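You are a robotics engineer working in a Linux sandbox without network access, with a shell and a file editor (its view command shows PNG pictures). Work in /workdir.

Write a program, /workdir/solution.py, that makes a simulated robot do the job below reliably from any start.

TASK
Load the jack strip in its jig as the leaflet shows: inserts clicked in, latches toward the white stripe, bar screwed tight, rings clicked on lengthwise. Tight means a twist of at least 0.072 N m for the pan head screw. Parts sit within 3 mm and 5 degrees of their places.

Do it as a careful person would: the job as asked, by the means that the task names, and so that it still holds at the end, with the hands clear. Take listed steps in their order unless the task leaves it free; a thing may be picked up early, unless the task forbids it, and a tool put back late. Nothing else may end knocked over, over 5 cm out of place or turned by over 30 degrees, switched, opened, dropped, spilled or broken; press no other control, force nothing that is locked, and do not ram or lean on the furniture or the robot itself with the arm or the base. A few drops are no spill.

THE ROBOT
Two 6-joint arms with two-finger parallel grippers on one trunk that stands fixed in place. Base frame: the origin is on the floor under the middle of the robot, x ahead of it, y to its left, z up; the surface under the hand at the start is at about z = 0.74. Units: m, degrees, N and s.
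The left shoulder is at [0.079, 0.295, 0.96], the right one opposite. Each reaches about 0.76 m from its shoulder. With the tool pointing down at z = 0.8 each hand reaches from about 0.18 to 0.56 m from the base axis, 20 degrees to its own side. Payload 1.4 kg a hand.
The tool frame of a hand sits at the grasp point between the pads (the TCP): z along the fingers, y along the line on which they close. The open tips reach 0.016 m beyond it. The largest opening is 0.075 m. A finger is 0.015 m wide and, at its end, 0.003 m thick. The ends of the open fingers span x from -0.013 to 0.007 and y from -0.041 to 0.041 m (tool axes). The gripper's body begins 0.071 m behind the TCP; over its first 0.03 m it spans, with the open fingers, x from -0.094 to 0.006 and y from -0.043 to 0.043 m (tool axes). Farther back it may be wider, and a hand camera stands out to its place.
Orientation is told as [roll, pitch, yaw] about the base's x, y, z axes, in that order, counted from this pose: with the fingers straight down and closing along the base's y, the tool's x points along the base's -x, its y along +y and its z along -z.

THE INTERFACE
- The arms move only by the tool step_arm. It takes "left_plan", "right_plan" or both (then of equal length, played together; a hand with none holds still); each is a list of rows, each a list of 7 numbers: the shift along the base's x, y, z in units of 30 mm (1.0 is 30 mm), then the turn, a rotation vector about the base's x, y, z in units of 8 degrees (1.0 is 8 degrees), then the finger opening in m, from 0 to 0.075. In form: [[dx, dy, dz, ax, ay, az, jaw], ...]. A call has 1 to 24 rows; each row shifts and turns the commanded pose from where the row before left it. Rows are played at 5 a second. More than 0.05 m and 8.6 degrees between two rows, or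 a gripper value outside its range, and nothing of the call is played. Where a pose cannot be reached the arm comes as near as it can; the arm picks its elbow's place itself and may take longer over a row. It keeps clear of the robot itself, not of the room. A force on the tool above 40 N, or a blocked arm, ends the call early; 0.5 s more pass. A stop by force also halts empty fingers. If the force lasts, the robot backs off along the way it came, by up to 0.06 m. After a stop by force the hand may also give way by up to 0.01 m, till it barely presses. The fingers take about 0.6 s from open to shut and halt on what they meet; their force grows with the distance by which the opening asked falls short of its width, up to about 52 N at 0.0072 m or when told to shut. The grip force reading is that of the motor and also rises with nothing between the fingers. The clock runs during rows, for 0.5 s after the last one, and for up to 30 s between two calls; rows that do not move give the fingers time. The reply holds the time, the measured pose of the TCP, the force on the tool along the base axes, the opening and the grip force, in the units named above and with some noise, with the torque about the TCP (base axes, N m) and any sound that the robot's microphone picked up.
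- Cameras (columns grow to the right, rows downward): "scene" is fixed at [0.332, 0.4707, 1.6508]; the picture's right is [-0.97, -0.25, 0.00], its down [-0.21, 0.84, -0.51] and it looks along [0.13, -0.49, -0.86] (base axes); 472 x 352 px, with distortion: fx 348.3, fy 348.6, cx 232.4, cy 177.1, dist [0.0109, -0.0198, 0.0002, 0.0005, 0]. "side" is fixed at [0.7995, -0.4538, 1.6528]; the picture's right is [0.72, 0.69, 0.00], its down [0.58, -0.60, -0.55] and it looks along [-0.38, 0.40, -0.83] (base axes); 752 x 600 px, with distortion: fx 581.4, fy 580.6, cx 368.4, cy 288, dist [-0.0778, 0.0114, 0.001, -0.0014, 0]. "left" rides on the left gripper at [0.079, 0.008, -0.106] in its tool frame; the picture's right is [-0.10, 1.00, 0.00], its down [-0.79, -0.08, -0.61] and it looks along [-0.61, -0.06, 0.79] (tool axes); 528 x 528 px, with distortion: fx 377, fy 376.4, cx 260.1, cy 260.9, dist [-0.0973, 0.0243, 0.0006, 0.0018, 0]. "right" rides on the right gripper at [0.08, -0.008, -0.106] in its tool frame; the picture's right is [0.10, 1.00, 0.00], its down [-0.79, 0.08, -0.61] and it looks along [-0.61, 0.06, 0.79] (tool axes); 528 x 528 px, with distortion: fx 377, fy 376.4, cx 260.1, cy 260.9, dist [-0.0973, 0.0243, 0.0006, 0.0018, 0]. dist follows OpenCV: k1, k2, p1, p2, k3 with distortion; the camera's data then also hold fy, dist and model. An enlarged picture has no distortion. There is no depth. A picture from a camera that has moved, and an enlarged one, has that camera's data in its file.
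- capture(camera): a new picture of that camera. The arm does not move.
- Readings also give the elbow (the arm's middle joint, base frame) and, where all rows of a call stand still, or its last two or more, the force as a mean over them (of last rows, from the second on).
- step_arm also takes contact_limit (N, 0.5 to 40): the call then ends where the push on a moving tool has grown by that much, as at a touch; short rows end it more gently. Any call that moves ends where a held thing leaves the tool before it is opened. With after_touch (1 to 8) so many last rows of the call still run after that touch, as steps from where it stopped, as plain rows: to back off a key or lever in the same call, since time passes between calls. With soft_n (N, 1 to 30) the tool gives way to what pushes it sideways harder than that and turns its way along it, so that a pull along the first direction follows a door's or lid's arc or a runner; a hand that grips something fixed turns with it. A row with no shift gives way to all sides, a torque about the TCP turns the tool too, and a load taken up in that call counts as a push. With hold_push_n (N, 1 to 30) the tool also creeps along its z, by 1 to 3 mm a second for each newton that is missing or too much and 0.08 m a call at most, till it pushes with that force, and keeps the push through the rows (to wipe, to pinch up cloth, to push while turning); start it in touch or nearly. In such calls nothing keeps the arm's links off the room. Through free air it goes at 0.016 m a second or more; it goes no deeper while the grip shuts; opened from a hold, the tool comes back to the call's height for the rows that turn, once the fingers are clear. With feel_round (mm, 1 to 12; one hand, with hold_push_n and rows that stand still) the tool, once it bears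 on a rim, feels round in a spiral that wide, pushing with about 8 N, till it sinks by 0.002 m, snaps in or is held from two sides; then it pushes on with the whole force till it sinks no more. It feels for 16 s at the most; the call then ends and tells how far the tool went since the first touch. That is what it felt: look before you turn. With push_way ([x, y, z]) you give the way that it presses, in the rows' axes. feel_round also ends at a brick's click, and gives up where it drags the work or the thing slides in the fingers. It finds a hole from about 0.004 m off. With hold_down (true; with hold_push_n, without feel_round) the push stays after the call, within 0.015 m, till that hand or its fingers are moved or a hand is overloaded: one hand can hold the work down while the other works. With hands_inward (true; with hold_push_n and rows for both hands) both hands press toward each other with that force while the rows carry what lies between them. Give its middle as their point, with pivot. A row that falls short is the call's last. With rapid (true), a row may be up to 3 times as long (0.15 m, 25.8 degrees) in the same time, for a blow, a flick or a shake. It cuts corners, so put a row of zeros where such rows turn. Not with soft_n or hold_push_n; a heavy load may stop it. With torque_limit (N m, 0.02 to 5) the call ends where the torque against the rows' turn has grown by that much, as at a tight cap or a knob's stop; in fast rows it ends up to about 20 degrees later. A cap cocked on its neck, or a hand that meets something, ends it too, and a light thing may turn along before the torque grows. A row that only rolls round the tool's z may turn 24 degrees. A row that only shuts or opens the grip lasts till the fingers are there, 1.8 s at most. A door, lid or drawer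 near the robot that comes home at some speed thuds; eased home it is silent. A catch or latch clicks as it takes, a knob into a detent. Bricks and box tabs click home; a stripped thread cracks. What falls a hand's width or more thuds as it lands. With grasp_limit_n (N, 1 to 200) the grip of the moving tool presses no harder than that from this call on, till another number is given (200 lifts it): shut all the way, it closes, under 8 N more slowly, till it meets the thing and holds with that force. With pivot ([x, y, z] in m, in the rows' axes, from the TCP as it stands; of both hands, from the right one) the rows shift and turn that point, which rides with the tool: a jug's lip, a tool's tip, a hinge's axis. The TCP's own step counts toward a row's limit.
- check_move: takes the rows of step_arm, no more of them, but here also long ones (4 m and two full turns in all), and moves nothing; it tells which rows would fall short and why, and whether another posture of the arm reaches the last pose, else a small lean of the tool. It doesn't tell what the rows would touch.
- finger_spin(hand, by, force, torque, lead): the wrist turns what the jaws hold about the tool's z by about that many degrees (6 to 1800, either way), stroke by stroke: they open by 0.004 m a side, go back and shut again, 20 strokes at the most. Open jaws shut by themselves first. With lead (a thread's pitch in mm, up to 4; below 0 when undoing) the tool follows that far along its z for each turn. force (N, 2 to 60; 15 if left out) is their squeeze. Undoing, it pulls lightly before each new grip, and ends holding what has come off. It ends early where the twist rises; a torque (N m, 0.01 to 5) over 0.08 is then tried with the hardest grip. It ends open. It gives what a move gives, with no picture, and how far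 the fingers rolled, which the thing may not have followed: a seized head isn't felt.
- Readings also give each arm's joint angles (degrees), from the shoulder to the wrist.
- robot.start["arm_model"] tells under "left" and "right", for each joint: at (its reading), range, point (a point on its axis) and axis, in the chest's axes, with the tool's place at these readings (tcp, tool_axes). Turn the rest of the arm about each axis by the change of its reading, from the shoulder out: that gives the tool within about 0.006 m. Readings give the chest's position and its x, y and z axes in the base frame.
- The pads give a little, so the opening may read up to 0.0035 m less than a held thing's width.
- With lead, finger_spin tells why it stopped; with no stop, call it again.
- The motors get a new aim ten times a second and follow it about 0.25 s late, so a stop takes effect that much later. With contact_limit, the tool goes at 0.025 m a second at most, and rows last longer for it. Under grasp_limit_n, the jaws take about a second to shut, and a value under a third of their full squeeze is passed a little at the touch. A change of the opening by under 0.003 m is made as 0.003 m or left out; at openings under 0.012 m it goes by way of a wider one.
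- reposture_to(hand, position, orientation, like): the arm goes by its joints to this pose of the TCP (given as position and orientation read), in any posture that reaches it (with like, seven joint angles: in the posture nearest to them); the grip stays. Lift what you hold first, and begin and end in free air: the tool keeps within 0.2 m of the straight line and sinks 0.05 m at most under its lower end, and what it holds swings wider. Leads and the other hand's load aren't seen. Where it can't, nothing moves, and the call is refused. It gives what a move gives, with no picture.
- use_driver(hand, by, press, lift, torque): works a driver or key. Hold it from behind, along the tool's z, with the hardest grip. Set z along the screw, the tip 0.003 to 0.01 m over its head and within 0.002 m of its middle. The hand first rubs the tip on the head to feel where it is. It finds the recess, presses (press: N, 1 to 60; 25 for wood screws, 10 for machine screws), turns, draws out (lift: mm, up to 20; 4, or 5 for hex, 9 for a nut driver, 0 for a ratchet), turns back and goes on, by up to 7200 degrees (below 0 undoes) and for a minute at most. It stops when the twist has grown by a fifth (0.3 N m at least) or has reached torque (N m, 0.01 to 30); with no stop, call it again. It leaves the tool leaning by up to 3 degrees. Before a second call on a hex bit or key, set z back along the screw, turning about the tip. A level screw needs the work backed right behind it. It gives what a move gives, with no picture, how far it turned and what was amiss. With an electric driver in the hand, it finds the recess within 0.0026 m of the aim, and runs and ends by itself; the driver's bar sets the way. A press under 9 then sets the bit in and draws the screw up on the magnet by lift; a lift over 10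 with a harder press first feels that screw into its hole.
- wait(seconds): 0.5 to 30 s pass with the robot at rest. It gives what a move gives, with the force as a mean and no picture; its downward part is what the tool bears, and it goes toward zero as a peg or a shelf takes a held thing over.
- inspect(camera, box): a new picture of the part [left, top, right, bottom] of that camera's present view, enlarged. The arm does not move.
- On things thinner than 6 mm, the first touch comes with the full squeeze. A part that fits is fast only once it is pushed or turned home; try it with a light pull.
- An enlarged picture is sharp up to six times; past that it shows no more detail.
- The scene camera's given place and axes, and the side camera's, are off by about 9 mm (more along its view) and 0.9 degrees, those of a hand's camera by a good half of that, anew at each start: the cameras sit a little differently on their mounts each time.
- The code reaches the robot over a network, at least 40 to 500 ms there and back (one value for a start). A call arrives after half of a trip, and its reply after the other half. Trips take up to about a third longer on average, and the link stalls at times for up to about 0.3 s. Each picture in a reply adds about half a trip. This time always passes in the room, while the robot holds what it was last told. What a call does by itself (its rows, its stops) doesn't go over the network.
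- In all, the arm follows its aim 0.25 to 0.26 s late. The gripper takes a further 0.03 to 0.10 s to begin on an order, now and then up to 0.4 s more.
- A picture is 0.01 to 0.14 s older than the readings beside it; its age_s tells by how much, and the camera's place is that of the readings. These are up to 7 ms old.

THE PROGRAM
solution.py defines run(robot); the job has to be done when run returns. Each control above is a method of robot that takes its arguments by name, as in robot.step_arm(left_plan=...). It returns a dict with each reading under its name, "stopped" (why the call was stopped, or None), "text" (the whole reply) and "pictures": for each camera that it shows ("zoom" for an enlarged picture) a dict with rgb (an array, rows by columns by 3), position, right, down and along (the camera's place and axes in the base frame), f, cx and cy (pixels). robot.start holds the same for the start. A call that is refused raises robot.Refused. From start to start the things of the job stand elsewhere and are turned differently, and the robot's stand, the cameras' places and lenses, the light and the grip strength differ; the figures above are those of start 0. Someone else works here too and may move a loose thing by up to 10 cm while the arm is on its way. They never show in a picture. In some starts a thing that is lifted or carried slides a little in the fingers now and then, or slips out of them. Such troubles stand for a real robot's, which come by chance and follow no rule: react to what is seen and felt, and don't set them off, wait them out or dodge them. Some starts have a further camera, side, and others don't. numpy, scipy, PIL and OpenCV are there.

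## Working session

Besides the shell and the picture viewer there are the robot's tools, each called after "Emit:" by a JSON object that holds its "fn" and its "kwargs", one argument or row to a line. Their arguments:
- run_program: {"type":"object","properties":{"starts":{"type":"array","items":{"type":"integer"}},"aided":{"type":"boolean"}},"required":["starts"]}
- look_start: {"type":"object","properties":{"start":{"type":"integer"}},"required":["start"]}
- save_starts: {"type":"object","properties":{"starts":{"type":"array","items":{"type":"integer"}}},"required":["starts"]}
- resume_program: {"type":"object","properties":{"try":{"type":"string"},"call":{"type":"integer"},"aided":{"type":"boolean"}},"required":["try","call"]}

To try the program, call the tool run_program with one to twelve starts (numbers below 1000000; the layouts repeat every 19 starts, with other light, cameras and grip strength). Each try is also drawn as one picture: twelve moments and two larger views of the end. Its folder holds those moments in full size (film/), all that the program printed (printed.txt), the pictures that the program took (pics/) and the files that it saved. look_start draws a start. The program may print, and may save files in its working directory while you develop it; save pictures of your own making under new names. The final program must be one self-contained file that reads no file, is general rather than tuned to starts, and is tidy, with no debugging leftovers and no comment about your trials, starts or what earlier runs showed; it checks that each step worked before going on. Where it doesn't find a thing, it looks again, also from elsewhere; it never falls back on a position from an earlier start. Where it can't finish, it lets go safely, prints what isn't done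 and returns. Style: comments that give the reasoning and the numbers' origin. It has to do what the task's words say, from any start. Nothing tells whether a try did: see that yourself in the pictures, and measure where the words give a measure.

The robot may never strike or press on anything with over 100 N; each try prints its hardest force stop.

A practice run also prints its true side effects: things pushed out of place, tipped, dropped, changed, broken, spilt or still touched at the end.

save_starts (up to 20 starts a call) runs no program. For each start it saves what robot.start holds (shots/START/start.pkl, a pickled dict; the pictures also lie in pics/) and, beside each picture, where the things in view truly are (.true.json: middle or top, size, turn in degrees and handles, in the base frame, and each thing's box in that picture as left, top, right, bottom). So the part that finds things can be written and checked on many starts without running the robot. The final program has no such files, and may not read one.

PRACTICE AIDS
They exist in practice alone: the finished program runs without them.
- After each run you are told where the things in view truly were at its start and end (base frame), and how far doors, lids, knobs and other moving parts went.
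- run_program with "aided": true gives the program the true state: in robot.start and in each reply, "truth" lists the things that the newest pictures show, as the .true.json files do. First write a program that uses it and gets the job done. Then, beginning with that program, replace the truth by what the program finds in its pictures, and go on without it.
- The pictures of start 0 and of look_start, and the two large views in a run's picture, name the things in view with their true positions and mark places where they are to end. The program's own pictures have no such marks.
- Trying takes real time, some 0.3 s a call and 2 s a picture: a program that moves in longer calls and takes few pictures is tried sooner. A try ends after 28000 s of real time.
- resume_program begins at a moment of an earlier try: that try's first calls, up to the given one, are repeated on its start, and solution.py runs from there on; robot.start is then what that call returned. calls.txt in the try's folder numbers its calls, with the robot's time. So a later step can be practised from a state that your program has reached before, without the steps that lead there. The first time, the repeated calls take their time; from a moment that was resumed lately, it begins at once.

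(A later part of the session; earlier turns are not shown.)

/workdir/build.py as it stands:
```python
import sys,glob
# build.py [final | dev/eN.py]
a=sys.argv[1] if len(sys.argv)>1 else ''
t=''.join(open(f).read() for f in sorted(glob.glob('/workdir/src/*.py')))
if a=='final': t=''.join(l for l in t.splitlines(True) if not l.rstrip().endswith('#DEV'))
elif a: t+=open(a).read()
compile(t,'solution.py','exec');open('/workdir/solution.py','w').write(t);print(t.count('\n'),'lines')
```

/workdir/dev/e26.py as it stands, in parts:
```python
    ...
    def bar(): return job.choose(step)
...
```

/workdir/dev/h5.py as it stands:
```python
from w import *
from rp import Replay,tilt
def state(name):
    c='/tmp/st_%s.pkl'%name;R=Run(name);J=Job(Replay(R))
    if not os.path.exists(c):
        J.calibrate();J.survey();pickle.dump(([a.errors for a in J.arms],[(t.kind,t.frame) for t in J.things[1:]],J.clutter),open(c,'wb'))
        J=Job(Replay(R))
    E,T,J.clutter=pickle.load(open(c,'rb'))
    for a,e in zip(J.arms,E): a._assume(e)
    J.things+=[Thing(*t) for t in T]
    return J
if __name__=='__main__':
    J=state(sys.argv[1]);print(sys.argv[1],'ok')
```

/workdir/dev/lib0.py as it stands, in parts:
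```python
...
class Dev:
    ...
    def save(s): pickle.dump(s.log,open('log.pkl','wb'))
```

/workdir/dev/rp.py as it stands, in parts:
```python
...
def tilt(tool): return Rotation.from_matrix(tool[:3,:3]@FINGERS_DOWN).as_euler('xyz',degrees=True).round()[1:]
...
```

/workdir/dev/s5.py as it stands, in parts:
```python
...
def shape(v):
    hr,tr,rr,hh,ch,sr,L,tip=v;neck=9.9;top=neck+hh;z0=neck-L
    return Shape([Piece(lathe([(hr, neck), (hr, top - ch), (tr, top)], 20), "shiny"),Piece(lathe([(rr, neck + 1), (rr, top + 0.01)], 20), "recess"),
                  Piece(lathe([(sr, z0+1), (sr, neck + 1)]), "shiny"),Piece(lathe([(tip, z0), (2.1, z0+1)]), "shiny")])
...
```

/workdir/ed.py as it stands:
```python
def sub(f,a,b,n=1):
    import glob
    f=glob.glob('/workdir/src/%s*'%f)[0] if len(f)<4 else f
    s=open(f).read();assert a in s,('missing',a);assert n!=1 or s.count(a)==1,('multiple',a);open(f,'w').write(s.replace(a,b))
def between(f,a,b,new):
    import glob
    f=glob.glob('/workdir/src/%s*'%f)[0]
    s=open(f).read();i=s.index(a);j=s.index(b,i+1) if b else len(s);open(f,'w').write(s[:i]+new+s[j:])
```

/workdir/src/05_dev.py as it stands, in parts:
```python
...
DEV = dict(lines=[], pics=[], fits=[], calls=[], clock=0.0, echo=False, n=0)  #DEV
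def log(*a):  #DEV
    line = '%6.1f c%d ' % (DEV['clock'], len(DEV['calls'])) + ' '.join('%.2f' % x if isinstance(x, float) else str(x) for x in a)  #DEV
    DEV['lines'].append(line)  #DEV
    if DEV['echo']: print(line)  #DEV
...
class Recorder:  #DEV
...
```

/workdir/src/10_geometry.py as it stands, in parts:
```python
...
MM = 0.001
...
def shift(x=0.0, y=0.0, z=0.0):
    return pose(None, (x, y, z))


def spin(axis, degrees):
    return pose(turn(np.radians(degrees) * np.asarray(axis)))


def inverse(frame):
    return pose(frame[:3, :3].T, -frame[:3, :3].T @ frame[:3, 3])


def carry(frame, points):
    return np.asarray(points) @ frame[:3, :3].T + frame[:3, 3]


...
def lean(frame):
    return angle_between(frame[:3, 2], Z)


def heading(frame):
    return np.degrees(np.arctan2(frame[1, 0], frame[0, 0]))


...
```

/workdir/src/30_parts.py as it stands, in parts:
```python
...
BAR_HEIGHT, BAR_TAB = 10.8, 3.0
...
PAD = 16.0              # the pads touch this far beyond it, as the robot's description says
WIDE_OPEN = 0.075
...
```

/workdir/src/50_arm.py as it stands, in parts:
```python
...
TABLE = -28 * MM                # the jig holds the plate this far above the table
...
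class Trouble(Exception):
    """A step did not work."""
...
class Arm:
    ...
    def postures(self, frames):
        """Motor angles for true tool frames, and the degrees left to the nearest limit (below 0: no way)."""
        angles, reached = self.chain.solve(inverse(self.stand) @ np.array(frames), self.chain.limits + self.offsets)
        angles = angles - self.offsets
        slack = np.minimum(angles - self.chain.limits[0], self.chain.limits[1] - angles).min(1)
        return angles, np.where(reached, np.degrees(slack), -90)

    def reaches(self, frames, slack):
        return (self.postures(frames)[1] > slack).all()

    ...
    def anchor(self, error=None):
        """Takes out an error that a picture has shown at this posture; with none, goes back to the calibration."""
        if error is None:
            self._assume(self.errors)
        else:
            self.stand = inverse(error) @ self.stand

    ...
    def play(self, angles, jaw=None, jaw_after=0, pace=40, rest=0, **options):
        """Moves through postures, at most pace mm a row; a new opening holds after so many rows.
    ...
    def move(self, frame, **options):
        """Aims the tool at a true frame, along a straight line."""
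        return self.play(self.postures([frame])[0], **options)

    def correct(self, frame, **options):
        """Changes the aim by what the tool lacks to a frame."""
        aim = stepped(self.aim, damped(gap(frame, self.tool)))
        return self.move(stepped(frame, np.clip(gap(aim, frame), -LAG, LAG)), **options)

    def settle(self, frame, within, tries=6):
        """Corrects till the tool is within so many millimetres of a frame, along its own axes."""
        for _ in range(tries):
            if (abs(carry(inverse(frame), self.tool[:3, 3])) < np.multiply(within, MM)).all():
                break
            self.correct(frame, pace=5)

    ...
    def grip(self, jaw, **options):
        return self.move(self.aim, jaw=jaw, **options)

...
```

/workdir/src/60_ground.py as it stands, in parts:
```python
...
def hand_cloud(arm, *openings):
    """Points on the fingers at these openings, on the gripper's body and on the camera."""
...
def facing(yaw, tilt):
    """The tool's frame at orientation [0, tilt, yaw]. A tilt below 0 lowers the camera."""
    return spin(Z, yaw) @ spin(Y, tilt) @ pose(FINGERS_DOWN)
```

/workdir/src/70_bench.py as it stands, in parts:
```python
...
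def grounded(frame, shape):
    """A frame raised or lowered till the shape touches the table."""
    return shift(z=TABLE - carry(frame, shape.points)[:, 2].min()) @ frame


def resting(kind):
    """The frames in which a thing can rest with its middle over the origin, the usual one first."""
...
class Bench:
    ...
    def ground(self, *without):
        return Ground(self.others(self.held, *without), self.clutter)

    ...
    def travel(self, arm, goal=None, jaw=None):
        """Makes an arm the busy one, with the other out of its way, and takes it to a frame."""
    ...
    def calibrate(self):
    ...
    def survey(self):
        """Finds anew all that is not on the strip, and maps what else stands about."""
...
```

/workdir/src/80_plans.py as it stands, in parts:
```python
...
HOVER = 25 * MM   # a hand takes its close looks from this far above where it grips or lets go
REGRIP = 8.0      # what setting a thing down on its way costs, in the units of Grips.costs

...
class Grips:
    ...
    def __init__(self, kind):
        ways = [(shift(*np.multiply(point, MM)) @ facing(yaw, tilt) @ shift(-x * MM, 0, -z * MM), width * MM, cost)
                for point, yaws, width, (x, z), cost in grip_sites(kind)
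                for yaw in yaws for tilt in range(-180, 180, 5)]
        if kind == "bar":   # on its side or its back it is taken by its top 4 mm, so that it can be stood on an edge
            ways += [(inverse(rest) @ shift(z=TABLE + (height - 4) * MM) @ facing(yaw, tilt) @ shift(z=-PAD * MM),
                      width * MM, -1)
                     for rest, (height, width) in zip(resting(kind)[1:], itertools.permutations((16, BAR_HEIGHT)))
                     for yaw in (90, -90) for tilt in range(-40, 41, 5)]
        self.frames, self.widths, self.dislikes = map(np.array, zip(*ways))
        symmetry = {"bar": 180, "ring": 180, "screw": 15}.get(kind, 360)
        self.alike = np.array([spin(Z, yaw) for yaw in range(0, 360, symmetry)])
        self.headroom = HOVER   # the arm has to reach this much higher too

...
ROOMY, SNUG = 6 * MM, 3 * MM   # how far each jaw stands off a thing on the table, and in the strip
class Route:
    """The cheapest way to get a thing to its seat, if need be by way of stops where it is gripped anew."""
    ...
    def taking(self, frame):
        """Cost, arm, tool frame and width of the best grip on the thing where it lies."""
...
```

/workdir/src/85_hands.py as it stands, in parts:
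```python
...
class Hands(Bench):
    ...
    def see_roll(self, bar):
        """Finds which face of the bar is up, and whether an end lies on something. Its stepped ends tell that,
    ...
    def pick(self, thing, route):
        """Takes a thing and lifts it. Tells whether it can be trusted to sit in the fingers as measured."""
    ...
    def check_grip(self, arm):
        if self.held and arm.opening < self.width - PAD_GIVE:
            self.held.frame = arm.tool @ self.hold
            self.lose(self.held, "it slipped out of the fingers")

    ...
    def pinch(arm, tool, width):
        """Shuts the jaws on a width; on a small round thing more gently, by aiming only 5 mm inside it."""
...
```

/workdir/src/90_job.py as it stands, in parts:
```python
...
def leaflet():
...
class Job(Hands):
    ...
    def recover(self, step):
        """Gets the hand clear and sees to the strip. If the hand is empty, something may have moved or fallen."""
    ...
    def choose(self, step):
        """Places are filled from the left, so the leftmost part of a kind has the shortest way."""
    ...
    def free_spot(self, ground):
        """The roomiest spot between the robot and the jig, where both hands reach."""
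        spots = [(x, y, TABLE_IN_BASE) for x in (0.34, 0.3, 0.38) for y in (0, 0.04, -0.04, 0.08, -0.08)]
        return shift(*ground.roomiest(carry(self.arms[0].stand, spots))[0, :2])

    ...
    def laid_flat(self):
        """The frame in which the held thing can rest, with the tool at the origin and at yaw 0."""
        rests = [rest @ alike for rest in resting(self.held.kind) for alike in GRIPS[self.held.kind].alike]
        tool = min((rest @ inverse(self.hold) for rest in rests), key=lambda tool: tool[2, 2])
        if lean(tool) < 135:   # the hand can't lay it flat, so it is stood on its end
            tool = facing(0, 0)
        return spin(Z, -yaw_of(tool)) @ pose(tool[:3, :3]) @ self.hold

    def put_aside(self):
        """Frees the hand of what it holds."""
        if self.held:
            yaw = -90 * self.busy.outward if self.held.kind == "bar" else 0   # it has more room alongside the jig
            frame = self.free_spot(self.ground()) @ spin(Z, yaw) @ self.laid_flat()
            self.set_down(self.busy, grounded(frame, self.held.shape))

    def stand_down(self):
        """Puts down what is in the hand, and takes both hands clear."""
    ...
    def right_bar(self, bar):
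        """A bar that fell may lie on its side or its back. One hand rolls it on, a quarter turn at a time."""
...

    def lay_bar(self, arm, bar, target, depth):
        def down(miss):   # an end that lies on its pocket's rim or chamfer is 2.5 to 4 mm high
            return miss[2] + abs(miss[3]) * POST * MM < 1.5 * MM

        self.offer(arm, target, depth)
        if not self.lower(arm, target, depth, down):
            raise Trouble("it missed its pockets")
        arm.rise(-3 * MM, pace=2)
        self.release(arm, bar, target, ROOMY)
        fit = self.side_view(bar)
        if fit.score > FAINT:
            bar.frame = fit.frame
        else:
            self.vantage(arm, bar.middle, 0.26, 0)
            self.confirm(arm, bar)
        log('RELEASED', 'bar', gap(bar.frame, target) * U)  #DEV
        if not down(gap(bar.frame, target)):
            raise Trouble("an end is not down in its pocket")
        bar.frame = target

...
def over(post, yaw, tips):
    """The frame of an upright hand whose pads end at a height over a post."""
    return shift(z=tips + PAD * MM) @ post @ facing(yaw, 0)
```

```bash
cd /workdir && diff <(cat old/src11/*.py) <(cat src/*.py); cat ed.py
```

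```text
881,883c881,884
<     def play(self, angles, jaw=None, pace=40, rest=0, **options):
<         """Moves through postures, at most pace mm a row. Tells whether it got to the end."""
<         self.jaw = self.jaw if jaw is None else float(np.clip(jaw, 0, WIDE_OPEN))
---
>     def play(self, angles, jaw=None, jaw_after=0, pace=40, rest=0, **options):
>         """Moves through postures, at most pace mm a row; a new opening holds after so many rows.
>         Tells whether it got to the end."""
>         old_jaw, self.jaw = self.jaw, self.jaw if jaw is None else float(np.clip(jaw, 0, WIDE_OPEN))
893a895
>         rows[:jaw_after] = [row[:6] + [old_jaw] for row in rows[:jaw_after]]
1064a1067,1071
> def grounded(frame, shape):
>     """A frame raised or lowered till the shape touches the table."""
>     return shift(z=TABLE - carry(frame, shape.points)[:, 2].min()) @ frame
> 
> 
1074c1081
<         frames.append(shift(-middle[0], -middle[1], TABLE - corners[:, 2].min()) @ frame)
---
>         frames.append(grounded(shift(*-middle) @ frame, SHAPES[kind]))
1167c1174
<     def vantage(self, arm, point, distance, yaw=None):
---
>     def vantage(self, arm, point, distance, yaw=None, tilt=0):
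1174c1181
<         costs = abs(tilts) + (0.1 * abs(yaws) if yaw is None else abs(yaws - yaw)) + 1000 * (slack < 6)
---
>         costs = abs(tilts - tilt) + (0.1 * abs(yaws) if yaw is None else abs(yaws - yaw)) + 1000 * (slack < 6)
1418a1426,1430
>         if kind == "bar":   # on its side or its back it is taken by its top 4 mm, so that it can be stood on an edge
>             ways += [(inverse(rest) @ shift(z=TABLE + (height - 4) * MM) @ facing(yaw, tilt) @ shift(z=-PAD * MM),
>                       width * MM, -1)
>                      for rest, (height, width) in zip(resting(kind)[1:], itertools.permutations((16, BAR_HEIGHT)))
>                      for yaw in (90, -90) for tilt in range(-40, 41, 5)]
1547a1560,1564
> def athwart(bar):
>     """The yaw at which a hand's camera looks across the bar."""
>     return heading(bar.frame @ spin(Z, 90)) % 180 - 90
> 
> 
1622c1639
<         self.vantage(arm, bar.middle, 0.26, (heading(bar.frame) + 90) % 180 - 90)
---
>         self.vantage(arm, bar.middle, 0.26, athwart(bar))
1629a1647,1671
>     def see_roll(self, bar):
>         """Finds which face of the bar is up, and whether an end lies on something. Its stepped ends tell that,
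>         in one view from above and a slanting one from the side."""
>         arm, others, yaw = self.arms[int(bar.middle[1] < 0)], self.others(bar), athwart(bar)
>         rolls = [[spin(Z, yaw) @ spin(X, pitch) @ spin(Y, roll) for pitch in range(-9, 10, 3)]
>                  for roll in range(0, 360, 90)]
>         ground, scores = Ground(others), []
>         for tilt in (0, -20):
>             self.vantage(arm, bar.middle, 0.26, yaw, tilt)
>             picture = self.close_up(arm, bar, 0.06)
>             fits = [best_fit(picture, bar.shape, dropped(ground, bar.shape, turns, picture.eye, bar.middle), 60,
>                              at_rest(4, 3), others) for turns in rolls]
>             for fit in fits: noted('roll', picture, 'bar', fit.frame, fit.score, others)  #DEV
>             scores.append([fit.score for fit in fits])
>             bar.frame = fits[np.argmax(scores[-1])].frame
>             for side in (-1, 1):
>                 end = arm.look(carry(bar.frame, (0, side * 0.105, 0.005)), 0.07)
>                 scores.append([Fit(end, bar.shape, fit.frame, at_rest(1.5, 0.3), others, (16, 8, 4)).score
>                                for fit in fits])
>         log('ROLL', np.mean(scores, 0), ' '.join(map(str, np.array(scores))))  #DEV
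>         scores = np.mean(scores, 0)
>         if scores.max() < 0.3:
>             self.lose(bar, "it is no longer where it was seen")
>         bar.frame = fits[scores.argmax()].frame
> 
1913a1956,1957
>                 if attempt and step.kind == "bar" and not self.held:
>                     self.right_bar(thing)
1956c2000
<             if np.isfinite(self.route(thing, step.seat).taking(thing.frame)[0]):
---
>             if thing.kind == "bar" or np.isfinite(self.route(thing, step.seat).taking(thing.frame)[0]):
1981a2026,2033
>     def laid_flat(self):
>         """The frame in which the held thing can rest, with the tool at the origin and at yaw 0."""
>         rests = [rest @ alike for rest in resting(self.held.kind) for alike in GRIPS[self.held.kind].alike]
>         tool = min((rest @ inverse(self.hold) for rest in rests), key=lambda tool: tool[2, 2])
>         if lean(tool) < 135:   # the hand can't lay it flat, so it is stood on its end
>             tool = facing(0, 0)
>         return spin(Z, -yaw_of(tool)) @ pose(tool[:3, :3]) @ self.hold
> 
1985,1991c2037,2039
<             rests = [rest @ alike for rest in resting(self.held.kind) for alike in GRIPS[self.held.kind].alike]
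<             tools = [rest @ inverse(self.hold) for rest in rests]
<             tool = min(tools, key=lambda tool: tool[2, 2])
<             if lean(tool) < 135:   # the hand can't lay it flat, so it is stood on its end
<                 tool = facing(0, 0)
<             frame = self.free_spot(self.ground()) @ spin(Z, -yaw_of(tool)) @ pose(tool[:3, :3]) @ self.hold
<             self.set_down(self.busy, shift(z=TABLE - carry(frame, self.held.shape.points)[:, 2].min()) @ frame)
---
>             yaw = -90 * self.busy.outward if self.held.kind == "bar" else 0   # it has more room alongside the jig
>             frame = self.free_spot(self.ground()) @ spin(Z, yaw) @ self.laid_flat()
>             self.set_down(self.busy, grounded(frame, self.held.shape))
2077a2126,2159
> 
>     def right_bar(self, bar):
>         """A bar that fell may lie on its side or its back. One hand rolls it on, a quarter turn at a time."""
>         arm = self.arms[int(bar.middle[1] < -0.1)]
>         for _ in range(8):
>             self.see_roll(bar)
>             if lean(bar.frame) < 45:
>                 return
>             arm.anchor()
>             self.pick(bar, Route([arm], self.ground(bar), "bar", grounded(bar.frame, bar.shape), []))
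>             self.tip_bar(arm, bar)
>         raise Trouble("it will not lie the right way up")
> 
>     def tip_bar(self, arm, bar):
>         """Stands the held bar on an edge in front of the jig, and draws the fingers out from under it.
>         The hand leans out to its own side, since the trunk is in the way of a wrist that leans back."""
>         # It balances 34 degrees from its side and 56 from its back; at 68 the gripper's body is close to the table.
>         degrees = 55 if lean(bar.frame) < 135 else 68
>         tipped = grounded(shift(-0.18) @ spin(X, -degrees * arm.outward) @ self.laid_flat(), bar.shape)
>         tool, away = tipped @ inverse(self.hold), shift(y=25 * MM * arm.outward)
>         points = np.vstack([hand_cloud(arm, arm.opening), carry(self.hold, bar.shape.cloud(5 * MM))])
>         points = points[points[:, 0] < 0.1]   # the bar's near end may reach the table's edge
>         log('TIP room', self.ground().room([tool, away @ tool], points, [5]) * 1e3, arm.postures([tool, away @ tool])[1])  #DEV
>         if self.ground().room([tool, away @ tool], points, [5]).min() < -10 * MM or not arm.reaches([tool], 5):
>             return self.put_aside()   # there it can be taken in a better grip
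>         self.travel(arm, shift(z=20 * MM) @ tool)
>         arm.correct(shift(z=8 * MM) @ tool, pace=8)
>         arm.correct(shift(z=-5 * MM) @ tool, pace=3)
>         self.check_grip(arm)
>         log('TIP at', gap(arm.tool, tool) * U)  #DEV
>         # The jaws open on the way: the table then drags at the bar's edge, and that trips it the right way.
>         arm.move(away @ arm.aim, pace=4, jaw=self.width + 2 * SNUG, jaw_after=2)
>         self.held, bar.frame = None, tipped
>         self.back_off(arm, arm.tool)
def sub(f,a,b,n=1):
    import glob
    f=glob.glob('/workdir/src/%s*'%f)[0] if len(f)<4 else f
    s=open(f).read();assert a in s,('missing',a);assert n!=1 or s.count(a)==1,('multiple',a);open(f,'w').write(s.replace(a,b))
def between(f,a,b,new):
    import glob
    f=glob.glob('/workdir/src/%s*'%f)[0]
    s=open(f).read();i=s.index(a);j=s.index(b,i+1) if b else len(s);open(f,'w').write(s[:i]+new+s[j:])
```

```bash
cd /workdir && cat > p_.py <<'EOF'
from ed import *
sub('50','''    def play(self, angles, jaw=None, jaw_after=0, pace=40, rest=0, **options):
        """Moves through postures, at most pace mm a row; a new opening holds after so many rows.
        Tells whether it got to the end."""
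        old_jaw, self.jaw = self.jaw, self.jaw if jaw is None else float(np.clip(jaw, 0, WIDE_OPEN))
''','''    def play(self, angles, jaw=None, pace=40, rest=0, **options):
        """Moves through postures, at most pace mm a row. Tells whether it got to the end."""
        self.jaw = self.jaw if jaw is None else float(np.clip(jaw, 0, WIDE_OPEN))
''')
sub('50','''        rows[:jaw_after] = [row[:6] + [old_jaw] for row in rows[:jaw_after]]
''','')
between('80','        if kind == "bar":   # on its side or its back','        self.frames, self.widths','''        if kind == "bar":   # on its side or its back it is taken off its middle, to leave room for the other hand
            ways += [(inverse(rest) @ shift(0, along, TABLE + 3 * MM) @ facing(90, tilt) @ shift(z=-PAD * MM),
                      width * MM, -2)
                     for rest, width in zip(resting(kind)[1:], (BAR_HEIGHT, 16))
                     for along in (-ABREAST / 2, ABREAST / 2) for tilt in range(-30, 1, 5)]
''')
sub('80','''REGRIP = 8.0 ''','''ABREAST = 44 * MM   # between two hands on the bar: their fingers' sloping backs take up 25 mm
REGRIP = 8.0 ''')
between('90','    def right_bar(self, bar):','    def lay_bar(','''    def right_bar(self, bar):
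        """A bar that fell may lie on its side or its back. Passing it from hand to hand turns it over."""
        for _ in range(5):
            self.see_roll(bar)
            if lean(bar.frame) < 45:
                return
            for arm in self.arms:
                arm.anchor()
            self.pick(bar, Route(self.arms, self.ground(bar), "bar", grounded(bar.frame, bar.shape), []))
            self.pass_bar(self.busy, self.arms[self.busy is self.arms[0]], bar)
            self.put_aside()
        raise Trouble("it will not lie the right way up")

    def pass_bar(self, giver, taker, bar):
        """Each hand leans out to its own side by half the turn, with the bar pointing ahead between them."""
        degrees = 45 if lean(bar.frame) < 135 else 90
        frame = shift(-0.15, 0, 0.08) @ spin(X, -degrees * giver.outward) @ self.laid_flat()
        give, middle = frame @ inverse(self.hold), carry(frame, bar.shape.middle)
        place = shift(give[0, 3] + ABREAST * np.sign(middle[0] - give[0, 3]), *middle[1:])
        take = place @ spin(X, -degrees * taker.outward) @ facing(0, 0) @ shift(z=-13 * MM)   # 8.4 mm deep
        back = shift(z=-2 * HOVER)
        log('PASS', giver.postures([give, give @ back])[1], taker.postures([take, take @ back])[1])  #DEV
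        if not (giver.reaches([give, give @ back], 2) and taker.reaches([take, take @ back], 2)):
            return   # once it is laid down in front of the jig, it can be taken in a better grip
        self.travel(giver, give)
        giver.settle(give, 1.5)
        self.check_grip(giver)
        self.watcher, leaver = taker, taker
        self.go(taker, take @ back, 16 * MM + 2 * ROOMY)
        try:
            taker.settle(take @ back, 2)
            taker.correct(take, pace=8)
            taker.settle(take, 1.5)
            self.pinch(taker, take, 16 * MM)
            self.hold, self.width = inverse(taker.tool) @ giver.tool @ self.hold, 16 * MM
            self.busy, self.watcher, leaver = taker, giver, giver
        finally:
            leaver.grip(16 * MM + 2 * ROOMY, rest=3)
            leaver.move(leaver.aim @ back, pace=8)
        self.check_grip(taker)

''')
EOF
python3 p_.py; rm p_.py
cat > dev/h8.py <<'EOF'
from h5 import *
from scipy.spatial import cKDTree
np.set_printoptions(precision=0,linewidth=220)
class Stop(Exception): pass
for s in (96,2,7,15):
    J=state('038_start%d'%s);b=[t for t in J.things if t.kind=='bar'][0];f=b.frame
    for arm,place in ((J.arms[0],shift(*f[:2,3])@spin(Z,heading(f))),(J.arms[0],J.free_spot(J.ground())),(J.arms[1],J.free_spot(J.ground()))):
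      for rest in resting('bar')[1:]:
        b.frame=place@rest
        cost,_,tool,width=Route([arm],J.ground(b),'bar',grounded(b.frame,b.shape),[]).taking(b.frame)
        J.held,J.hold,J.width,J.busy=b,inverse(tool)@b.frame,width,arm;arm.opening=width-.001
        other=J.arms[arm is J.arms[0]]
        got=[]
        def tr(a,goal,jaw=None): got.append(goal)
        def go(a,goal,jaw=None): got.append(goal@shift(z=2*HOVER));raise Stop
        J.travel,J.go,J.check_grip=tr,go,lambda a:0
        arm.settle=lambda *a:0
        try: J.pass_bar(arm,other,b)
        except Stop: pass
        d=''
        if got:
            A=carry(got[0],hand_cloud(arm,width,0.028));B=carry(got[1],hand_cloud(other,0.016,0.028))
            d='clear %.0f'%(cKDTree(A).query(B)[0].min()*1e3)+' hold %s'%(carry(inverse(got[1])@got[0]@J.hold,b.shape.middle)*1e3)+' joints %s %s'%(np.degrees(arm.postures(got[:1])[0][0]),np.degrees(other.postures(got[1:])[0][0]))
        print(s,arm.side,'lean',round(lean(b.frame)),'cost %.1f'%cost,tilt(tool),carry(J.hold,b.shape.middle)*1e3,DEV['lines'][-1][10:],d)
        J.held=None
EOF
cd dev && python3 h8.py
```

```text
96 left lean 90 cost inf [-0.  3.] [-0. -0. 10.] PASS [49. 48.] [50. 48.] clear 0 hold [ 0. -0. 13.] joints [ 27.  34. 105.  21.  51.  35.] [ 27.  28. 114.  13.  52.  39.]
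96 left lean 180 cost -2.0 [0. 3.] [-22.  -0.  14.] PASS [3. 1.] [-90. -90.] 
96 left lean 90 cost inf [  0. -90.] [ 0.  0. 10.] PASS [49. 48.] [50. 48.] clear 0 hold [ 0. -0. 13.] joints [ 27.  34. 105.  21.  51.  35.] [ 27.  28. 114.  13.  52.  39.]
96 left lean 180 cost -2.0 [  0. -90.] [-22.  -0.  14.] PASS [3. 1.] [-90. -90.] 
96 right lean 90 cost -2.0 [ 0. 90.] [-22.  -0.  11.] PASS [51. 49.] [48. 46.] clear 7 hold [22.  0. 13.] joints [ 29.  29. 113.  11.  53.  42.] [23. 41. 93. 31. 50. 30.]
96 right lean 180 cost -2.0 [ 0. 90.] [-22.  -0.  14.] PASS [-90. -90.] [11.  6.] 
2 left lean 90 cost inf [ 0. 16.] [-0.  0. 10.] PASS [50. 48.] [47. 45.] clear 0 hold [ 0. -0. 13.] joints [ 29.  27. 115.   6.  52.  40.] [ 25.  28. 113.  14.  49.  36.]
2 left lean 180 cost -2.0 [ 0. 16.] [22. -0. 14.] PASS [-90. -90.] [-90. -90.] 
2 left lean 90 cost inf [  0. -90.] [ 0.  0. 10.] PASS [50. 48.] [47. 45.] clear 0 hold [ 0. -0. 13.] joints [ 29.  27. 115.   6.  52.  40.] [ 25.  28. 113.  14.  49.  36.]
2 left lean 180 cost -2.0 [  0. -90.] [-22.  -0.  14.] PASS [-90. -90.] [1. 0.] 
2 right lean 90 cost -2.0 [ 0. 90.] [-22.  -0.  11.] PASS [47. 46.] [48. 46.] clear 7 hold [22.  0. 13.] joints [ 27.  30. 112.  13.  49.  38.] [ 24.  33. 105.  15.  50.  34.]
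2 right lean 180 cost -2.0 [ 0. 90.] [-22.  -0.  14.] PASS [-90. -90.] [-90. -90.] 
7 left lean 90 cost -2.0 [ 0. -6.] [-22.   0.  11.] PASS [46. 44.] [48. 47.] clear 7 hold [22.  0. 13.] joints [ 26.  32. 108.  18.  48.  36.] [ 24.  35. 101.  20.  50.  34.]
7 left lean 180 cost -2.0 [ 0. -6.] [-22.  -0.  14.] PASS [-90. -90.] [-90. -90.] 
7 left lean 90 cost inf [  0. -90.] [ 0.  0. 10.] PASS [46. 44.] [49. 47.] clear 0 hold [ 0. -0. 13.] joints [ 26.  32. 108.  18.  48.  36.] [ 27.  28. 114.  13.  51.  37.]
7 left lean 180 cost -2.0 [  0. -90.] [-22.  -0.  14.] PASS [-90. -90.] [-90. -90.] 
7 right lean 90 cost -2.0 [ 0. 90.] [-22.  -0.  11.] PASS [50. 48.] [44. 43.] clear 7 hold [22.  0. 13.] joints [ 29.  29. 112.  11.  52.  40.] [22. 39. 96. 27. 46. 30.]
7 right lean 180 cost -2.0 [ 0. 90.] [-22.  -0.  14.] PASS [-90. -90.] [6. 3.] 
15 left lean 90 cost -1.7 [-10. -18.] [-23.   0.  15.] PASS [55. 53.] [46. 44.] clear 12 hold [19. -0. 13.] joints [ 29.  26. 120.   2.  57.  41.] [ 23.  36. 100.  22.  48.  31.]
15 left lean 180 cost -1.7 [-10. -18.] [-22.   0.  17.] PASS [-90. -90.] [1. 1.] 
15 left lean 90 cost inf [  0. -90.] [ 0.  0. 10.] PASS [48. 46.] [47. 45.] clear 0 hold [ 0. -0. 13.] joints [ 27.  32. 108.  17.  50.  34.] [ 26.  28. 113.  14.  49.  34.]
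15 left lean 180 cost -2.0 [  0. -90.] [-22.  -0.  14.] PASS [-90. -90.] [1. 1.] 
15 right lean 90 cost -2.0 [ 0. 90.] [-22.  -0.  11.] PASS [48. 46.] [46. 45.] clear 7 hold [22.  0. 13.] joints [ 28.  30. 112.  13.  50.  36.] [22. 39. 96. 26. 48. 28.]
15 right lean 180 cost -2.0 [ 0. 90.] [-22.  -0.  14.] PASS [-90. -90.] [5. 4.] 
```

```bash
cd /workdir/dev && cat > h9.py <<'EOF'
from h5 import *
np.set_printoptions(precision=0,linewidth=220)
Js=[state('038_start%d'%s) for s in (96,2,7,15)]
print(np.degrees(Js[0].arms[0].chain.limits))
for z in (0.04,0.08,0.12,0.16,0.2,0.25):
  row=[]
  for x in (-0.2,-0.15,-0.1,-0.05,0,0.05):
    m=[]
    for J in Js:
      for a in J.arms:
        t=[shift(x+d,0,z)@spin(X,-90*a.outward)@facing(0,0)@shift(z=-0.013-b) for d in (-.022,.022) for b in (0,.05)]
        m.append(a.postures(t)[1].min())
    row.append(min(m))
  print(z,np.array(row))
a=Js[0].arms[0]
for x,z in ((-.15,.08),(-.1,.12),(-.05,.16)): print(np.degrees(a.postures([shift(x,0,z)@spin(X,-90)@facing(0,0)@shift(z=-0.013)])[0]))
EOF
python3 h9.py
```

```text
[[-148.  -88.   29.  -88.    2. -118.]
 [ 173.  118.  175.   88.  178.  118.]]
0.04 [-90. -90. -90. -90.   2. -90.]
0.08 [-90. -90. -90.   1.   2. -90.]
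0.12 [-90. -90. -90.   3.   2.   2.]
0.16 [-90. -90.   4.   3.   2.   2.]
0.2 [1. 5. 4. 3. 2. 2.]
0.25 [7. 5. 4. 3. 2. 2.]
[[ 19.  59. 121. -85.  19.  89.]]
[[ 17.  55. 111. -71.  17.  89.]]
[[ 15.  54.  98. -57.  15.  89.]]
```

```bash
cd /workdir/dev && cat > h9.py <<'EOF'
from h5 import *
np.set_printoptions(precision=0,linewidth=220)
Js=[state('038_start%d'%s) for s in (96,2,7,15)]
for tl in (-15,-25):
 print('tilt',tl)
 for z in (0.04,0.08,0.12,0.16,0.2,0.25):
  row=[]
  for x in (-0.2,-0.15,-0.1,-0.05,0,0.05):
    m=[]
    for J in Js:
      for a in J.arms:
        t=[shift(x+d,0,z)@spin(X,-90*a.outward)@facing(0,tl)@shift(z=-0.013-b) for d in (-.022,.022) for b in (0,.05)]
        m.append(a.postures(t)[1].min())
    row.append(min(m))
  print(z,np.array(row))
 a=Js[0].arms[0]
 for x,z in ((-.15,.08),(-.1,.12),(-.05,.16)): print(np.degrees(a.postures([shift(x,0,z)@spin(X,-90)@facing(0,tl)@shift(z=-0.013)])[0]))
EOF
python3 h9.py
```

```text
tilt -15
0.04 [-90. -90. -90. -90. -90.   3.]
0.08 [-90. -90. -90. -90. -90.   7.]
0.12 [-90. -90. -90. -90.   2.  11.]
0.16 [-90. -90. -90.   1.   9.  17.]
0.2 [-90. -90.   4.  10.  16.  17.]
0.25 [ 9. 17. 19. 19. 18. 17.]
[[ 20.  54. 133. -88.  35.  86.]]
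[[ 18.  51. 124. -80.  33.  90.]]
[[ 16.  48. 113. -65.  31.  90.]]
tilt -25
0.04 [-90. -90. -90. -90. -90. -90.]
0.08 [-90. -90. -90. -90. -90. -90.]
0.12 [-90. -90. -90. -90. -90.   4.]
0.16 [-90. -90. -90. -90.   2.  10.]
0.2 [-90. -90. -90.   5.  11.  18.]
0.25 [ 3. 11. 17. 19. 23. 24.]
[[ 23.  50. 139. -88.  46.  85.]]
[[ 20.  49. 132. -86.  45.  90.]]
[[ 18.  44. 121. -70.  43.  90.]]
```

```bash
cd /workdir && cat > p_.py <<'EOF'
from ed import *
sub('80','''shift(0, along, TABLE + 3 * MM) @ facing(90, tilt) @ shift(z=-PAD * MM),
                      width * MM, -2)''','''shift(0, along, TABLE + 4 * MM) @ facing(yaw, tilt) @ shift(z=-PAD * MM),
                      width * MM, -2)''')
sub('80','''for along in (-ABREAST / 2, ABREAST / 2) for tilt in range(-30, 1, 5)]''','''for along in (-ABREAST / 2, ABREAST / 2) for yaw in (90, -90) for tilt in range(-25, -4, 5)]''')
sub('90','''shift(-0.15, 0, 0.08)''','''shift(-0.12, 0, 0.25)''')
sub('90','''@ facing(0, 0) @ shift(z=-13 * MM)   # 8.4 mm deep''','''@ facing(0, -10) @ shift(z=-14 * MM)''')
EOF
python3 p_.py; rm p_.py; cd dev; python3 h8.py
```

```text
96 left lean 90 cost -1.9 [-5.  3.] [-22.  -0.  14.] PASS [35. 25.] [45. 35.] clear 7 hold [20.  0. 10.] joints [26. 25. 78. 53. 54. 37.] [24. 22. 82. 43. 57. 42.]
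96 left lean 180 cost -1.9 [-5.  3.] [-22.   0.  17.] PASS [22. 16.] [24. 17.] clear 21 hold [20. -0. 10.] joints [ 19.  28. 120. -53.  24.  90.] [ 15.  25. 123. -59.  26.  94.]
96 left lean 90 cost -1.9 [ -5. -90.] [22.  0. 10.] PASS [35. 25.] [53. 42.] clear 15 hold [-23.  -0.  18.] joints [26. 25. 78. 53. 54. 37.] [ 30.   3. 105.  35.  60.  48.]
96 left lean 180 cost -1.9 [ -5. -90.] [22.  0. 13.] PASS [22. 16.] [22. 19.] clear 24 hold [-23.  -0.  18.] joints [ 19.  28. 120. -53.  24.  90.] [ 20.  11. 144. -66.  30.  94.]
96 right lean 90 cost -1.9 [-5. 90.] [-22.  -0.  14.] PASS [44. 34.] [36. 26.] clear 7 hold [20.  0. 10.] joints [28. 18. 86. 44. 56. 43.] [22. 28. 73. 52. 55. 36.]
96 right lean 180 cost -1.9 [-5. 90.] [-22.  -0.  17.] PASS [24. 17.] [22. 16.] clear 21 hold [20.  0. 10.] joints [ 21.  22. 127. -61.  27.  94.] [ 14.  31. 115. -51.  24.  89.]
2 left lean 90 cost -1.9 [-5. 16.] [22.  0. 10.] PASS [48. 38.] [52. 41.] clear 15 hold [-23.  -0.  18.] joints [28. 16. 89. 40. 54. 41.] [ 28.   4. 104.  36.  56.  44.]
2 left lean 180 cost -1.9 [-5. 16.] [22.  0. 13.] PASS [23. 16.] [22. 15.] clear 24 hold [-23.  -0.  18.] joints [ 21.  21. 129. -65.  25.  91.] [ 18.  12. 143. -66.  26.  91.]
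2 left lean 90 cost -1.9 [ -5. -90.] [22.  0. 10.] PASS [48. 38.] [52. 41.] clear 15 hold [-23.  -0.  18.] joints [28. 16. 89. 40. 54. 41.] [ 28.   4. 104.  36.  56.  44.]
2 left lean 180 cost -1.9 [ -5. -90.] [22.  0. 13.] PASS [23. 16.] [22. 15.] clear 24 hold [-23.  -0.  18.] joints [ 21.  21. 129. -65.  25.  91.] [ 18.  12. 143. -66.  26.  91.]
2 right lean 90 cost -1.9 [-5. 90.] [-22.  -0.  14.] PASS [43. 32.] [49. 39.] clear 7 hold [20.  0. 10.] joints [26. 19. 86. 45. 52. 40.] [24. 19. 85. 39. 55. 40.]
2 right lean 180 cost -1.9 [-5. 90.] [-22.  -0.  17.] PASS [21. 13.] [23. 15.] clear 21 hold [20.  0. 10.] joints [ 19.  23. 126. -60.  23.  91.] [ 15.  23. 125. -63.  25.  91.]
7 left lean 90 cost -1.9 [-5. -6.] [-22.   0.  14.] PASS [38. 28.] [45. 35.] clear 7 hold [20. -0. 10.] joints [25. 22. 82. 50. 51. 38.] [23. 22. 82. 43. 56. 40.]
7 left lean 180 cost -1.9 [-5. -6.] [-22.  -0.  17.] PASS [19. 12.] [23. 16.] clear 21 hold [20. -0. 10.] joints [ 18.  26. 123. -56.  21.  90.] [ 15.  25. 123. -59.  25.  92.]
7 left lean 90 cost -1.9 [ -5. -90.] [22.  0. 10.] PASS [38. 28.] [53. 42.] clear 15 hold [-23.  -0.  18.] joints [25. 22. 82. 50. 51. 38.] [ 29.   3. 104.  35.  59.  46.]
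7 left lean 180 cost -1.9 [ -5. -90.] [22.  0. 13.] PASS [19. 12.] [22. 19.] clear 24 hold [-23.  -0.  18.] joints [ 18.  26. 123. -56.  21.  90.] [ 19.  11. 144. -66.  30.  92.]
7 right lean 90 cost -1.9 [-5. 90.] [-22.  -0.  14.] PASS [44. 33.] [39. 29.] clear 7 hold [20.  0. 10.] joints [27. 19. 86. 44. 55. 41.] [21. 25. 77. 49. 52. 37.]
7 right lean 180 cost -1.9 [-5. 90.] [-22.  -0.  17.] PASS [24. 17.] [19. 12.] clear 21 hold [20.  0. 10.] joints [ 21.  23. 127. -61.  26.  92.] [ 13.  29. 118. -54.  21.  90.]
15 left lean 90 cost -1.7 [-10. -18.] [-22.   0.  16.] PASS [46. 36.] [43. 34.] clear 10 hold [19.  0. 11.] joints [27. 18. 88. 42. 56. 39.] [22. 23. 80. 45. 53. 37.]
15 left lean 180 cost -1.7 [-10. -18.] [-22.   0.  18.] PASS [26. 19.] [21. 14.] clear 20 hold [19.  0. 11.] joints [ 20.  23. 127. -58.  28.  88.] [ 14.  26. 122. -58.  23.  89.]
15 left lean 90 cost -1.9 [ -5. -90.] [22.  0. 10.] PASS [39. 28.] [51. 40.] clear 15 hold [-23.  -0.  18.] joints [26. 22. 82. 49. 52. 36.] [ 28.   4. 103.  37.  57.  42.]
15 left lean 180 cost -1.9 [ -5. -90.] [22.  0. 13.] PASS [21. 14.] [23. 16.] clear 24 hold [-23.  -0.  18.] joints [ 19.  26. 123. -57.  23.  88.] [ 18.  12. 143. -65.  27.  89.]
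15 right lean 90 cost -1.9 [-5. 90.] [-22.  -0.  14.] PASS [42. 32.] [39. 30.] clear 7 hold [20.  0. 10.] joints [27. 20. 85. 46. 52. 38.] [22. 26. 77. 49. 53. 35.]
15 right lean 180 cost -1.9 [-5. 90.] [-22.  -0.  17.] PASS [21. 14.] [21. 14.] clear 21 hold [20.  0. 10.] joints [ 20.  23. 126. -59.  23.  89.] [ 14.  29. 118. -55.  23.  88.]
```

```bash
cd /workdir && cat > dev/e27.py <<'EOF'


def run(robot):
    robot = Recorder(robot); job = Job(robot)
    step = next(s for s in leaflet() if s.kind == 'bar')
    def bar(): return job.choose(step)
    def lie(side):
        b = bar(); log('LIE')
        if lean(b.frame) > 45: return
        m = b.shape.middle
        flip = shift(*m) @ spin(Y, 180) @ shift(*-m)
        b.frame = b.frame @ flip
        real, real2 = job.spot, job.spot_bar
        def wrap(f):
            def g(arm, thing):
                thing.frame = thing.frame @ flip
                ok = f(arm, thing)
                thing.frame = thing.frame @ flip
                return ok
            return g
        job.spot, job.spot_bar, job.see_held = wrap(real), wrap(real2), lambda arm, picture=None: True
        try:
            [a.anchor() for a in job.arms]; job.pick(b, Route(job.arms, job.ground(b), 'bar', grounded(b.frame, b.shape), []))
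        finally:
            del job.spot, job.spot_bar, job.see_held
        if side:
            b.frame, job.hold = b.frame @ flip, job.hold @ flip
            job.pinch = lambda arm, tool, width: Job.pinch(arm, tool, BAR_HEIGHT * MM)
            job.check_grip = lambda arm: None
        try:
            job.pass_bar(job.busy, job.arms[job.busy is job.arms[0]], b)
            job.put_aside()
        finally:
            if side: del job.pinch, job.check_grip
    try:
        job.calibrate(); job.survey()
        for what in 'FRSRFRSR':
            try:
                log('DO', what)
                if what in 'FS': lie(what == 'S')
                if what == 'R': job.right_bar(bar())
            except job.mishaps as trouble:
                log('TROUBLE', trouble); print(what, trouble); job.put_aside(); job.recover(step); job.see_roll(bar())
            robot.save()
    except Exception as trouble:
        import traceback; traceback.print_exc(file=__import__('sys').stdout)
    robot.save(); job.stand_down(); robot.save()
EOF
python3 build.py dev/e27.py
```

```text
2469 lines
```

Emit:
{"fn": "run_program", "kwargs": {
  "starts": [96,2,7,15],
  "aided": true
}}

```text
start 96: the program ran to its end; ended at 677 s after 332 calls; force stops 0; side effects: none; picture: runs/040_start96/film.png
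truly, at the start (base frame, m): cable support bar middle [0.518, 0.201, 0.746], turned 3.0 degrees; blue data jack middle [0.475, 0.277, 0.755], turned -111.0 degrees; yellow phone jack middle [0.374, -0.161, 0.755], turned -98.0 degrees; white coax coupler middle [0.403, 0.245, 0.757], turned -115.0 degrees; blue data jack middle [0.411, -0.19, 0.755], turned 4.0 degrees; green fiber coupler middle [0.415, -0.238, 0.756], turned -100.0 degrees; red alarm jack middle [0.516, 0.27, 0.755], turned 59.0 degrees; blue data jack middle [0.517, 0.343, 0.755], turned -114.0 degrees; white coax coupler middle [0.419, -0.14, 0.757], turned -69.0 degrees; yellow phone jack middle [0.511, -0.232, 0.755], turned 4.0 degrees; green fiber coupler middle [0.627, -0.174, 0.756], turned -97.0 degrees; pan head screw middle [0.6, 0.36, 0.757], turned -90.0 degrees; orange cable ring middle [0.6, -0.245, 0.762], turned 0.0 degrees; orange cable ring middle [0.6, -0.295, 0.762], turned 0.0 degrees; cross screwdriver middle [0.527, -0.436, 0.755], turned 23.0 degrees
truly, at the end (base frame, m): cable support bar middle [0.286, 0.087, 0.746], turned -27.0 degrees; blue data jack middle [0.475, 0.277, 0.755], turned -111.0 degrees; yellow phone jack middle [0.374, -0.161, 0.755], turned -98.0 degrees; white coax coupler middle [0.403, 0.245, 0.757], turned -115.0 degrees; blue data jack middle [0.411, -0.19, 0.755], turned 4.0 degrees; green fiber coupler middle [0.415, -0.238, 0.756], turned -100.0 degrees; red alarm jack middle [0.516, 0.27, 0.755], turned 59.0 degrees; blue data jack middle [0.517, 0.343, 0.755], turned -114.0 degrees; white coax coupler middle [0.419, -0.14, 0.757], turned -69.0 degrees; yellow phone jack middle [0.511, -0.232, 0.755], turned 4.0 degrees; green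 fiber coupler middle [0.627, -0.174, 0.756], turned -97.0 degrees; pan head screw middle [0.6, 0.36, 0.757], turned -90.0 degrees; orange cable ring middle [0.6, -0.245, 0.762], turned 0.0 degrees; orange cable ring middle [0.6, -0.295, 0.762], turned 0.0 degrees; cross screwdriver middle [0.527, -0.436, 0.755], turned 23.0 degrees
R the grip missed it
R it is no longer where it was seen
Traceback (most recent call last):
  File "solution.py", line 2463, in run
    if what == 'R': job.right_bar(bar())
                    ~~~~~~~~~~~~~^^^^^^^
  File "solution.py", line 2129, in right_bar
    self.see_roll(bar)
    ~~~~~~~~~~~~~^^^^^
  File "solution.py", line 1668, in see_roll
    self.lose(bar, "it is no longer where it was seen")
    ~~~~~~~~~^^^^^^^^^^^^^^^^^^^^^^^^^^^^^^^^^^^^^^^^^^
  File "solution.py", line 1799, in lose
    raise Trouble(why)
<run_path>.Trouble: it is no longer where it was seen

During handling of the above exception, another exception occurred:

Traceback (most recent call last):
  File "solution.py", line 2465, in run
    log('TROUBLE', trouble); print(what, trouble); job.put_aside(); job.recover(step); job.see_roll(bar())
                                                                                                    ~~~^^
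  File "solution.py", line 2428, in bar
    def bar(): return job.choose(step)
                      ~~~~~~~~~~^^^^^^
  File "solution.py", line 1992, in choose
    if not self.find(step, self.sweep()):
           ~~~~~~~~~^^^^^^^^^^^^^^^^^^^^
  File "solution.py", line 1998, in find
    for thing in self.search(step.kind, stations):
                 ~~~~~~~~~~~^^^^^^^^^^^^^^^^^^^^^
  File "solution.py", line 1284, in search
    self.vantage(arm, middle, 0.18 + shape.size / 2, yaw_of(arm.tool))
    ~~~~~~~~~~~~^^^^^^^^^^^^^^^^^^^^^^^^^^^^^^^^^^^^^^^^^^^^^^^^^^^^^^
  File "solution.py", line 1182, in vantage
    self.travel(arm, frames[costs.argmin()])
    ~~~~~~~~~~~^^^^^^^^^^^^^^^^^^^^^^^^^^^^^
  File "solution.py", line 1159, in travel
    self.go(arm, goal, jaw)
    ~~~~~~~^^^^^^^^^^^^^^^^
  File "solution.py", line 1149, in go
    raise Trouble(f"the {arm.side} arm was stopped on its way")
<run_path>.Trouble: the left arm was stopped on its way

start 2: the program ran to its end; ended at 823 s after 374 calls; force stops 0; side effects: none; picture: runs/040_start2/film.png
truly, at the start (base frame, m): cable support bar middle [0.519, 0.194, 0.746], turned 16.0 degrees; blue data jack middle [0.452, 0.286, 0.755], turned -56.0 degrees; yellow phone jack middle [0.437, -0.252, 0.755], turned -42.0 degrees; white coax coupler middle [0.536, 0.346, 0.757], turned -77.0 degrees; blue data jack middle [0.495, -0.26, 0.755], turned 11.0 degrees; green fiber coupler middle [0.341, -0.252, 0.756], turned -112.0 degrees; red alarm jack middle [0.507, 0.267, 0.755], turned 71.0 degrees; blue data jack middle [0.489, 0.345, 0.755], turned -136.0 degrees; white coax coupler middle [0.609, -0.145, 0.757], turned -90.0 degrees; yellow phone jack middle [0.466, -0.348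, 0.755], turned -8.0 degrees; green fiber coupler middle [0.548, -0.199, 0.756], turned -106.0 degrees; pan head screw middle [0.6, 0.36, 0.757], turned -90.0 degrees; orange cable ring middle [0.6, -0.245, 0.762], turned 0.0 degrees; pan head screw middle [0.6, 0.31, 0.757], turned -90.0 degrees; orange cable ring middle [0.6, -0.295, 0.762], turned 0.0 degrees; cross screwdriver middle [0.584, -0.434, 0.755], turned -20.0 degrees
truly, at the end (base frame, m): cable support bar middle [0.358, -0.027, 0.746], turned -91.0 degrees; blue data jack middle [0.452, 0.286, 0.755], turned -56.0 degrees; yellow phone jack middle [0.437, -0.252, 0.755], turned -42.0 degrees; white coax coupler middle [0.536, 0.346, 0.757], turned -77.0 degrees; blue data jack middle [0.495, -0.26, 0.755], turned 11.0 degrees; green fiber coupler middle [0.341, -0.252, 0.756], turned -112.0 degrees; red alarm jack middle [0.507, 0.267, 0.755], turned 71.0 degrees; blue data jack middle [0.489, 0.345, 0.755], turned -136.0 degrees; white coax coupler middle [0.609, -0.145, 0.757], turned -90.0 degrees; yellow phone jack middle [0.466, -0.348, 0.755], turned -8.0 degrees; green fiber coupler middle [0.548, -0.199, 0.756], turned -106.0 degrees; pan head screw middle [0.6, 0.36, 0.757], turned -90.0 degrees; orange cable ring middle [0.6, -0.245, 0.762], turned 0.0 degrees; pan head screw middle [0.6, 0.31, 0.757], turned -90.0 degrees; orange cable ring middle [0.6, -0.295, 0.762], turned 0.0 degrees; cross screwdriver middle [0.584, -0.434, 0.755], turned -20.0 degrees
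F it is no longer where it was seen

start 7: the program ran to its end; ended at 771 s after 371 calls; force stops 0; side effects: none; picture: runs/040_start7/film.png
truly, at the start (base frame, m): cable support bar middle [0.518, 0.228, 0.746], turned -6.0 degrees; blue data jack middle [0.404, 0.278, 0.755], turned -77.0 degrees; yellow phone jack middle [0.424, -0.221, 0.755], turned -89.0 degrees; white coax coupler middle [0.468, 0.374, 0.757], turned -93.0 degrees; blue data jack middle [0.342, -0.274, 0.755], turned 4.0 degrees; green fiber coupler middle [0.412, -0.359, 0.756], turned -107.0 degrees; red alarm jack middle [0.536, 0.284, 0.755], turned 110.0 degrees; blue data jack middle [0.415, 0.354, 0.755], turned -76.0 degrees; white coax coupler middle [0.536, -0.221, 0.757], turned -56.0 degrees; yellow phone jack middle [0.492, -0.253, 0.755], turned 20.0 degrees; green fiber coupler middle [0.657, -0.201, 0.756], turned -102.0 degrees; orange cable ring middle [0.6, -0.245, 0.762], turned 0.0 degrees; pan head screw middle [0.6, 0.31, 0.757], turned -90.0 degrees; orange cable ring middle [0.6, -0.295, 0.762], turned 0.0 degrees; jack strip middle [0.505, 0.0, 0.784], turned -90.0 degrees; cross screwdriver middle [0.651, -0.432, 0.755], turned 19.0 degrees
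truly, at the end (base frame, m): cable support bar middle [0.324, -0.021, 0.746], turned -91.0 degrees; blue data jack middle [0.404, 0.278, 0.755], turned -77.0 degrees; yellow phone jack middle [0.424, -0.221, 0.755], turned -89.0 degrees; white coax coupler middle [0.468, 0.374, 0.757], turned -93.0 degrees; blue data jack middle [0.342, -0.274, 0.755], turned 4.0 degrees; green fiber coupler middle [0.412, -0.359, 0.756], turned -107.0 degrees; red alarm jack middle [0.536, 0.284, 0.755], turned 110.0 degrees; blue data jack middle [0.415, 0.354, 0.755], turned -76.0 degrees; white coax coupler middle [0.536, -0.221, 0.757], turned -56.0 degrees; yellow phone jack middle [0.492, -0.253, 0.755], turned 20.0 degrees; green fiber coupler middle [0.657, -0.201, 0.756], turned -102.0 degrees; orange cable ring middle [0.6, -0.245, 0.762], turned 0.0 degrees; pan head screw middle [0.6, 0.31, 0.757], turned -90.0 degrees; orange cable ring middle [0.6, -0.295, 0.762], turned 0.0 degrees
F it is no longer where it was seen

start 15: the program ran to its end; ended at 1217 s after 513 calls; force stops 0; side effects: none; picture: runs/040_start15/film.png
truly, at the start (base frame, m): cable support bar middle [0.571, 0.192, 0.746], turned -18.0 degrees; blue data jack middle [0.363, 0.266, 0.755], turned -94.0 degrees; yellow phone jack middle [0.465, -0.193, 0.755], turned -67.0 degrees; white coax coupler middle [0.519, 0.377, 0.757], turned -88.0 degrees; blue data jack middle [0.387, -0.155, 0.755], turned 33.0 degrees; green fiber coupler middle [0.356, -0.276, 0.756], turned -100.0 degrees; red alarm jack middle [0.467, 0.27, 0.755], turned 54.0 degrees; blue data jack middle [0.502, 0.337, 0.755], turned -123.0 degrees; white coax coupler middle [0.55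, -0.198, 0.757], turned -90.0 degrees; yellow phone jack middle [0.434, -0.366, 0.755], turned -28.0 degrees; green fiber coupler middle [0.539, -0.299, 0.756], turned -124.0 degrees; pan head screw middle [0.6, 0.36, 0.757], turned -90.0 degrees; orange cable ring middle [0.6, -0.245, 0.762], turned 0.0 degrees; orange cable ring middle [0.6, -0.295, 0.762], turned 0.0 degrees; cross screwdriver middle [0.667, -0.421, 0.755], turned -22.0 degrees
truly, at the end (base frame, m): 
R the grip missed it
R the grip missed it
R the grip missed it
R the grip missed it
```

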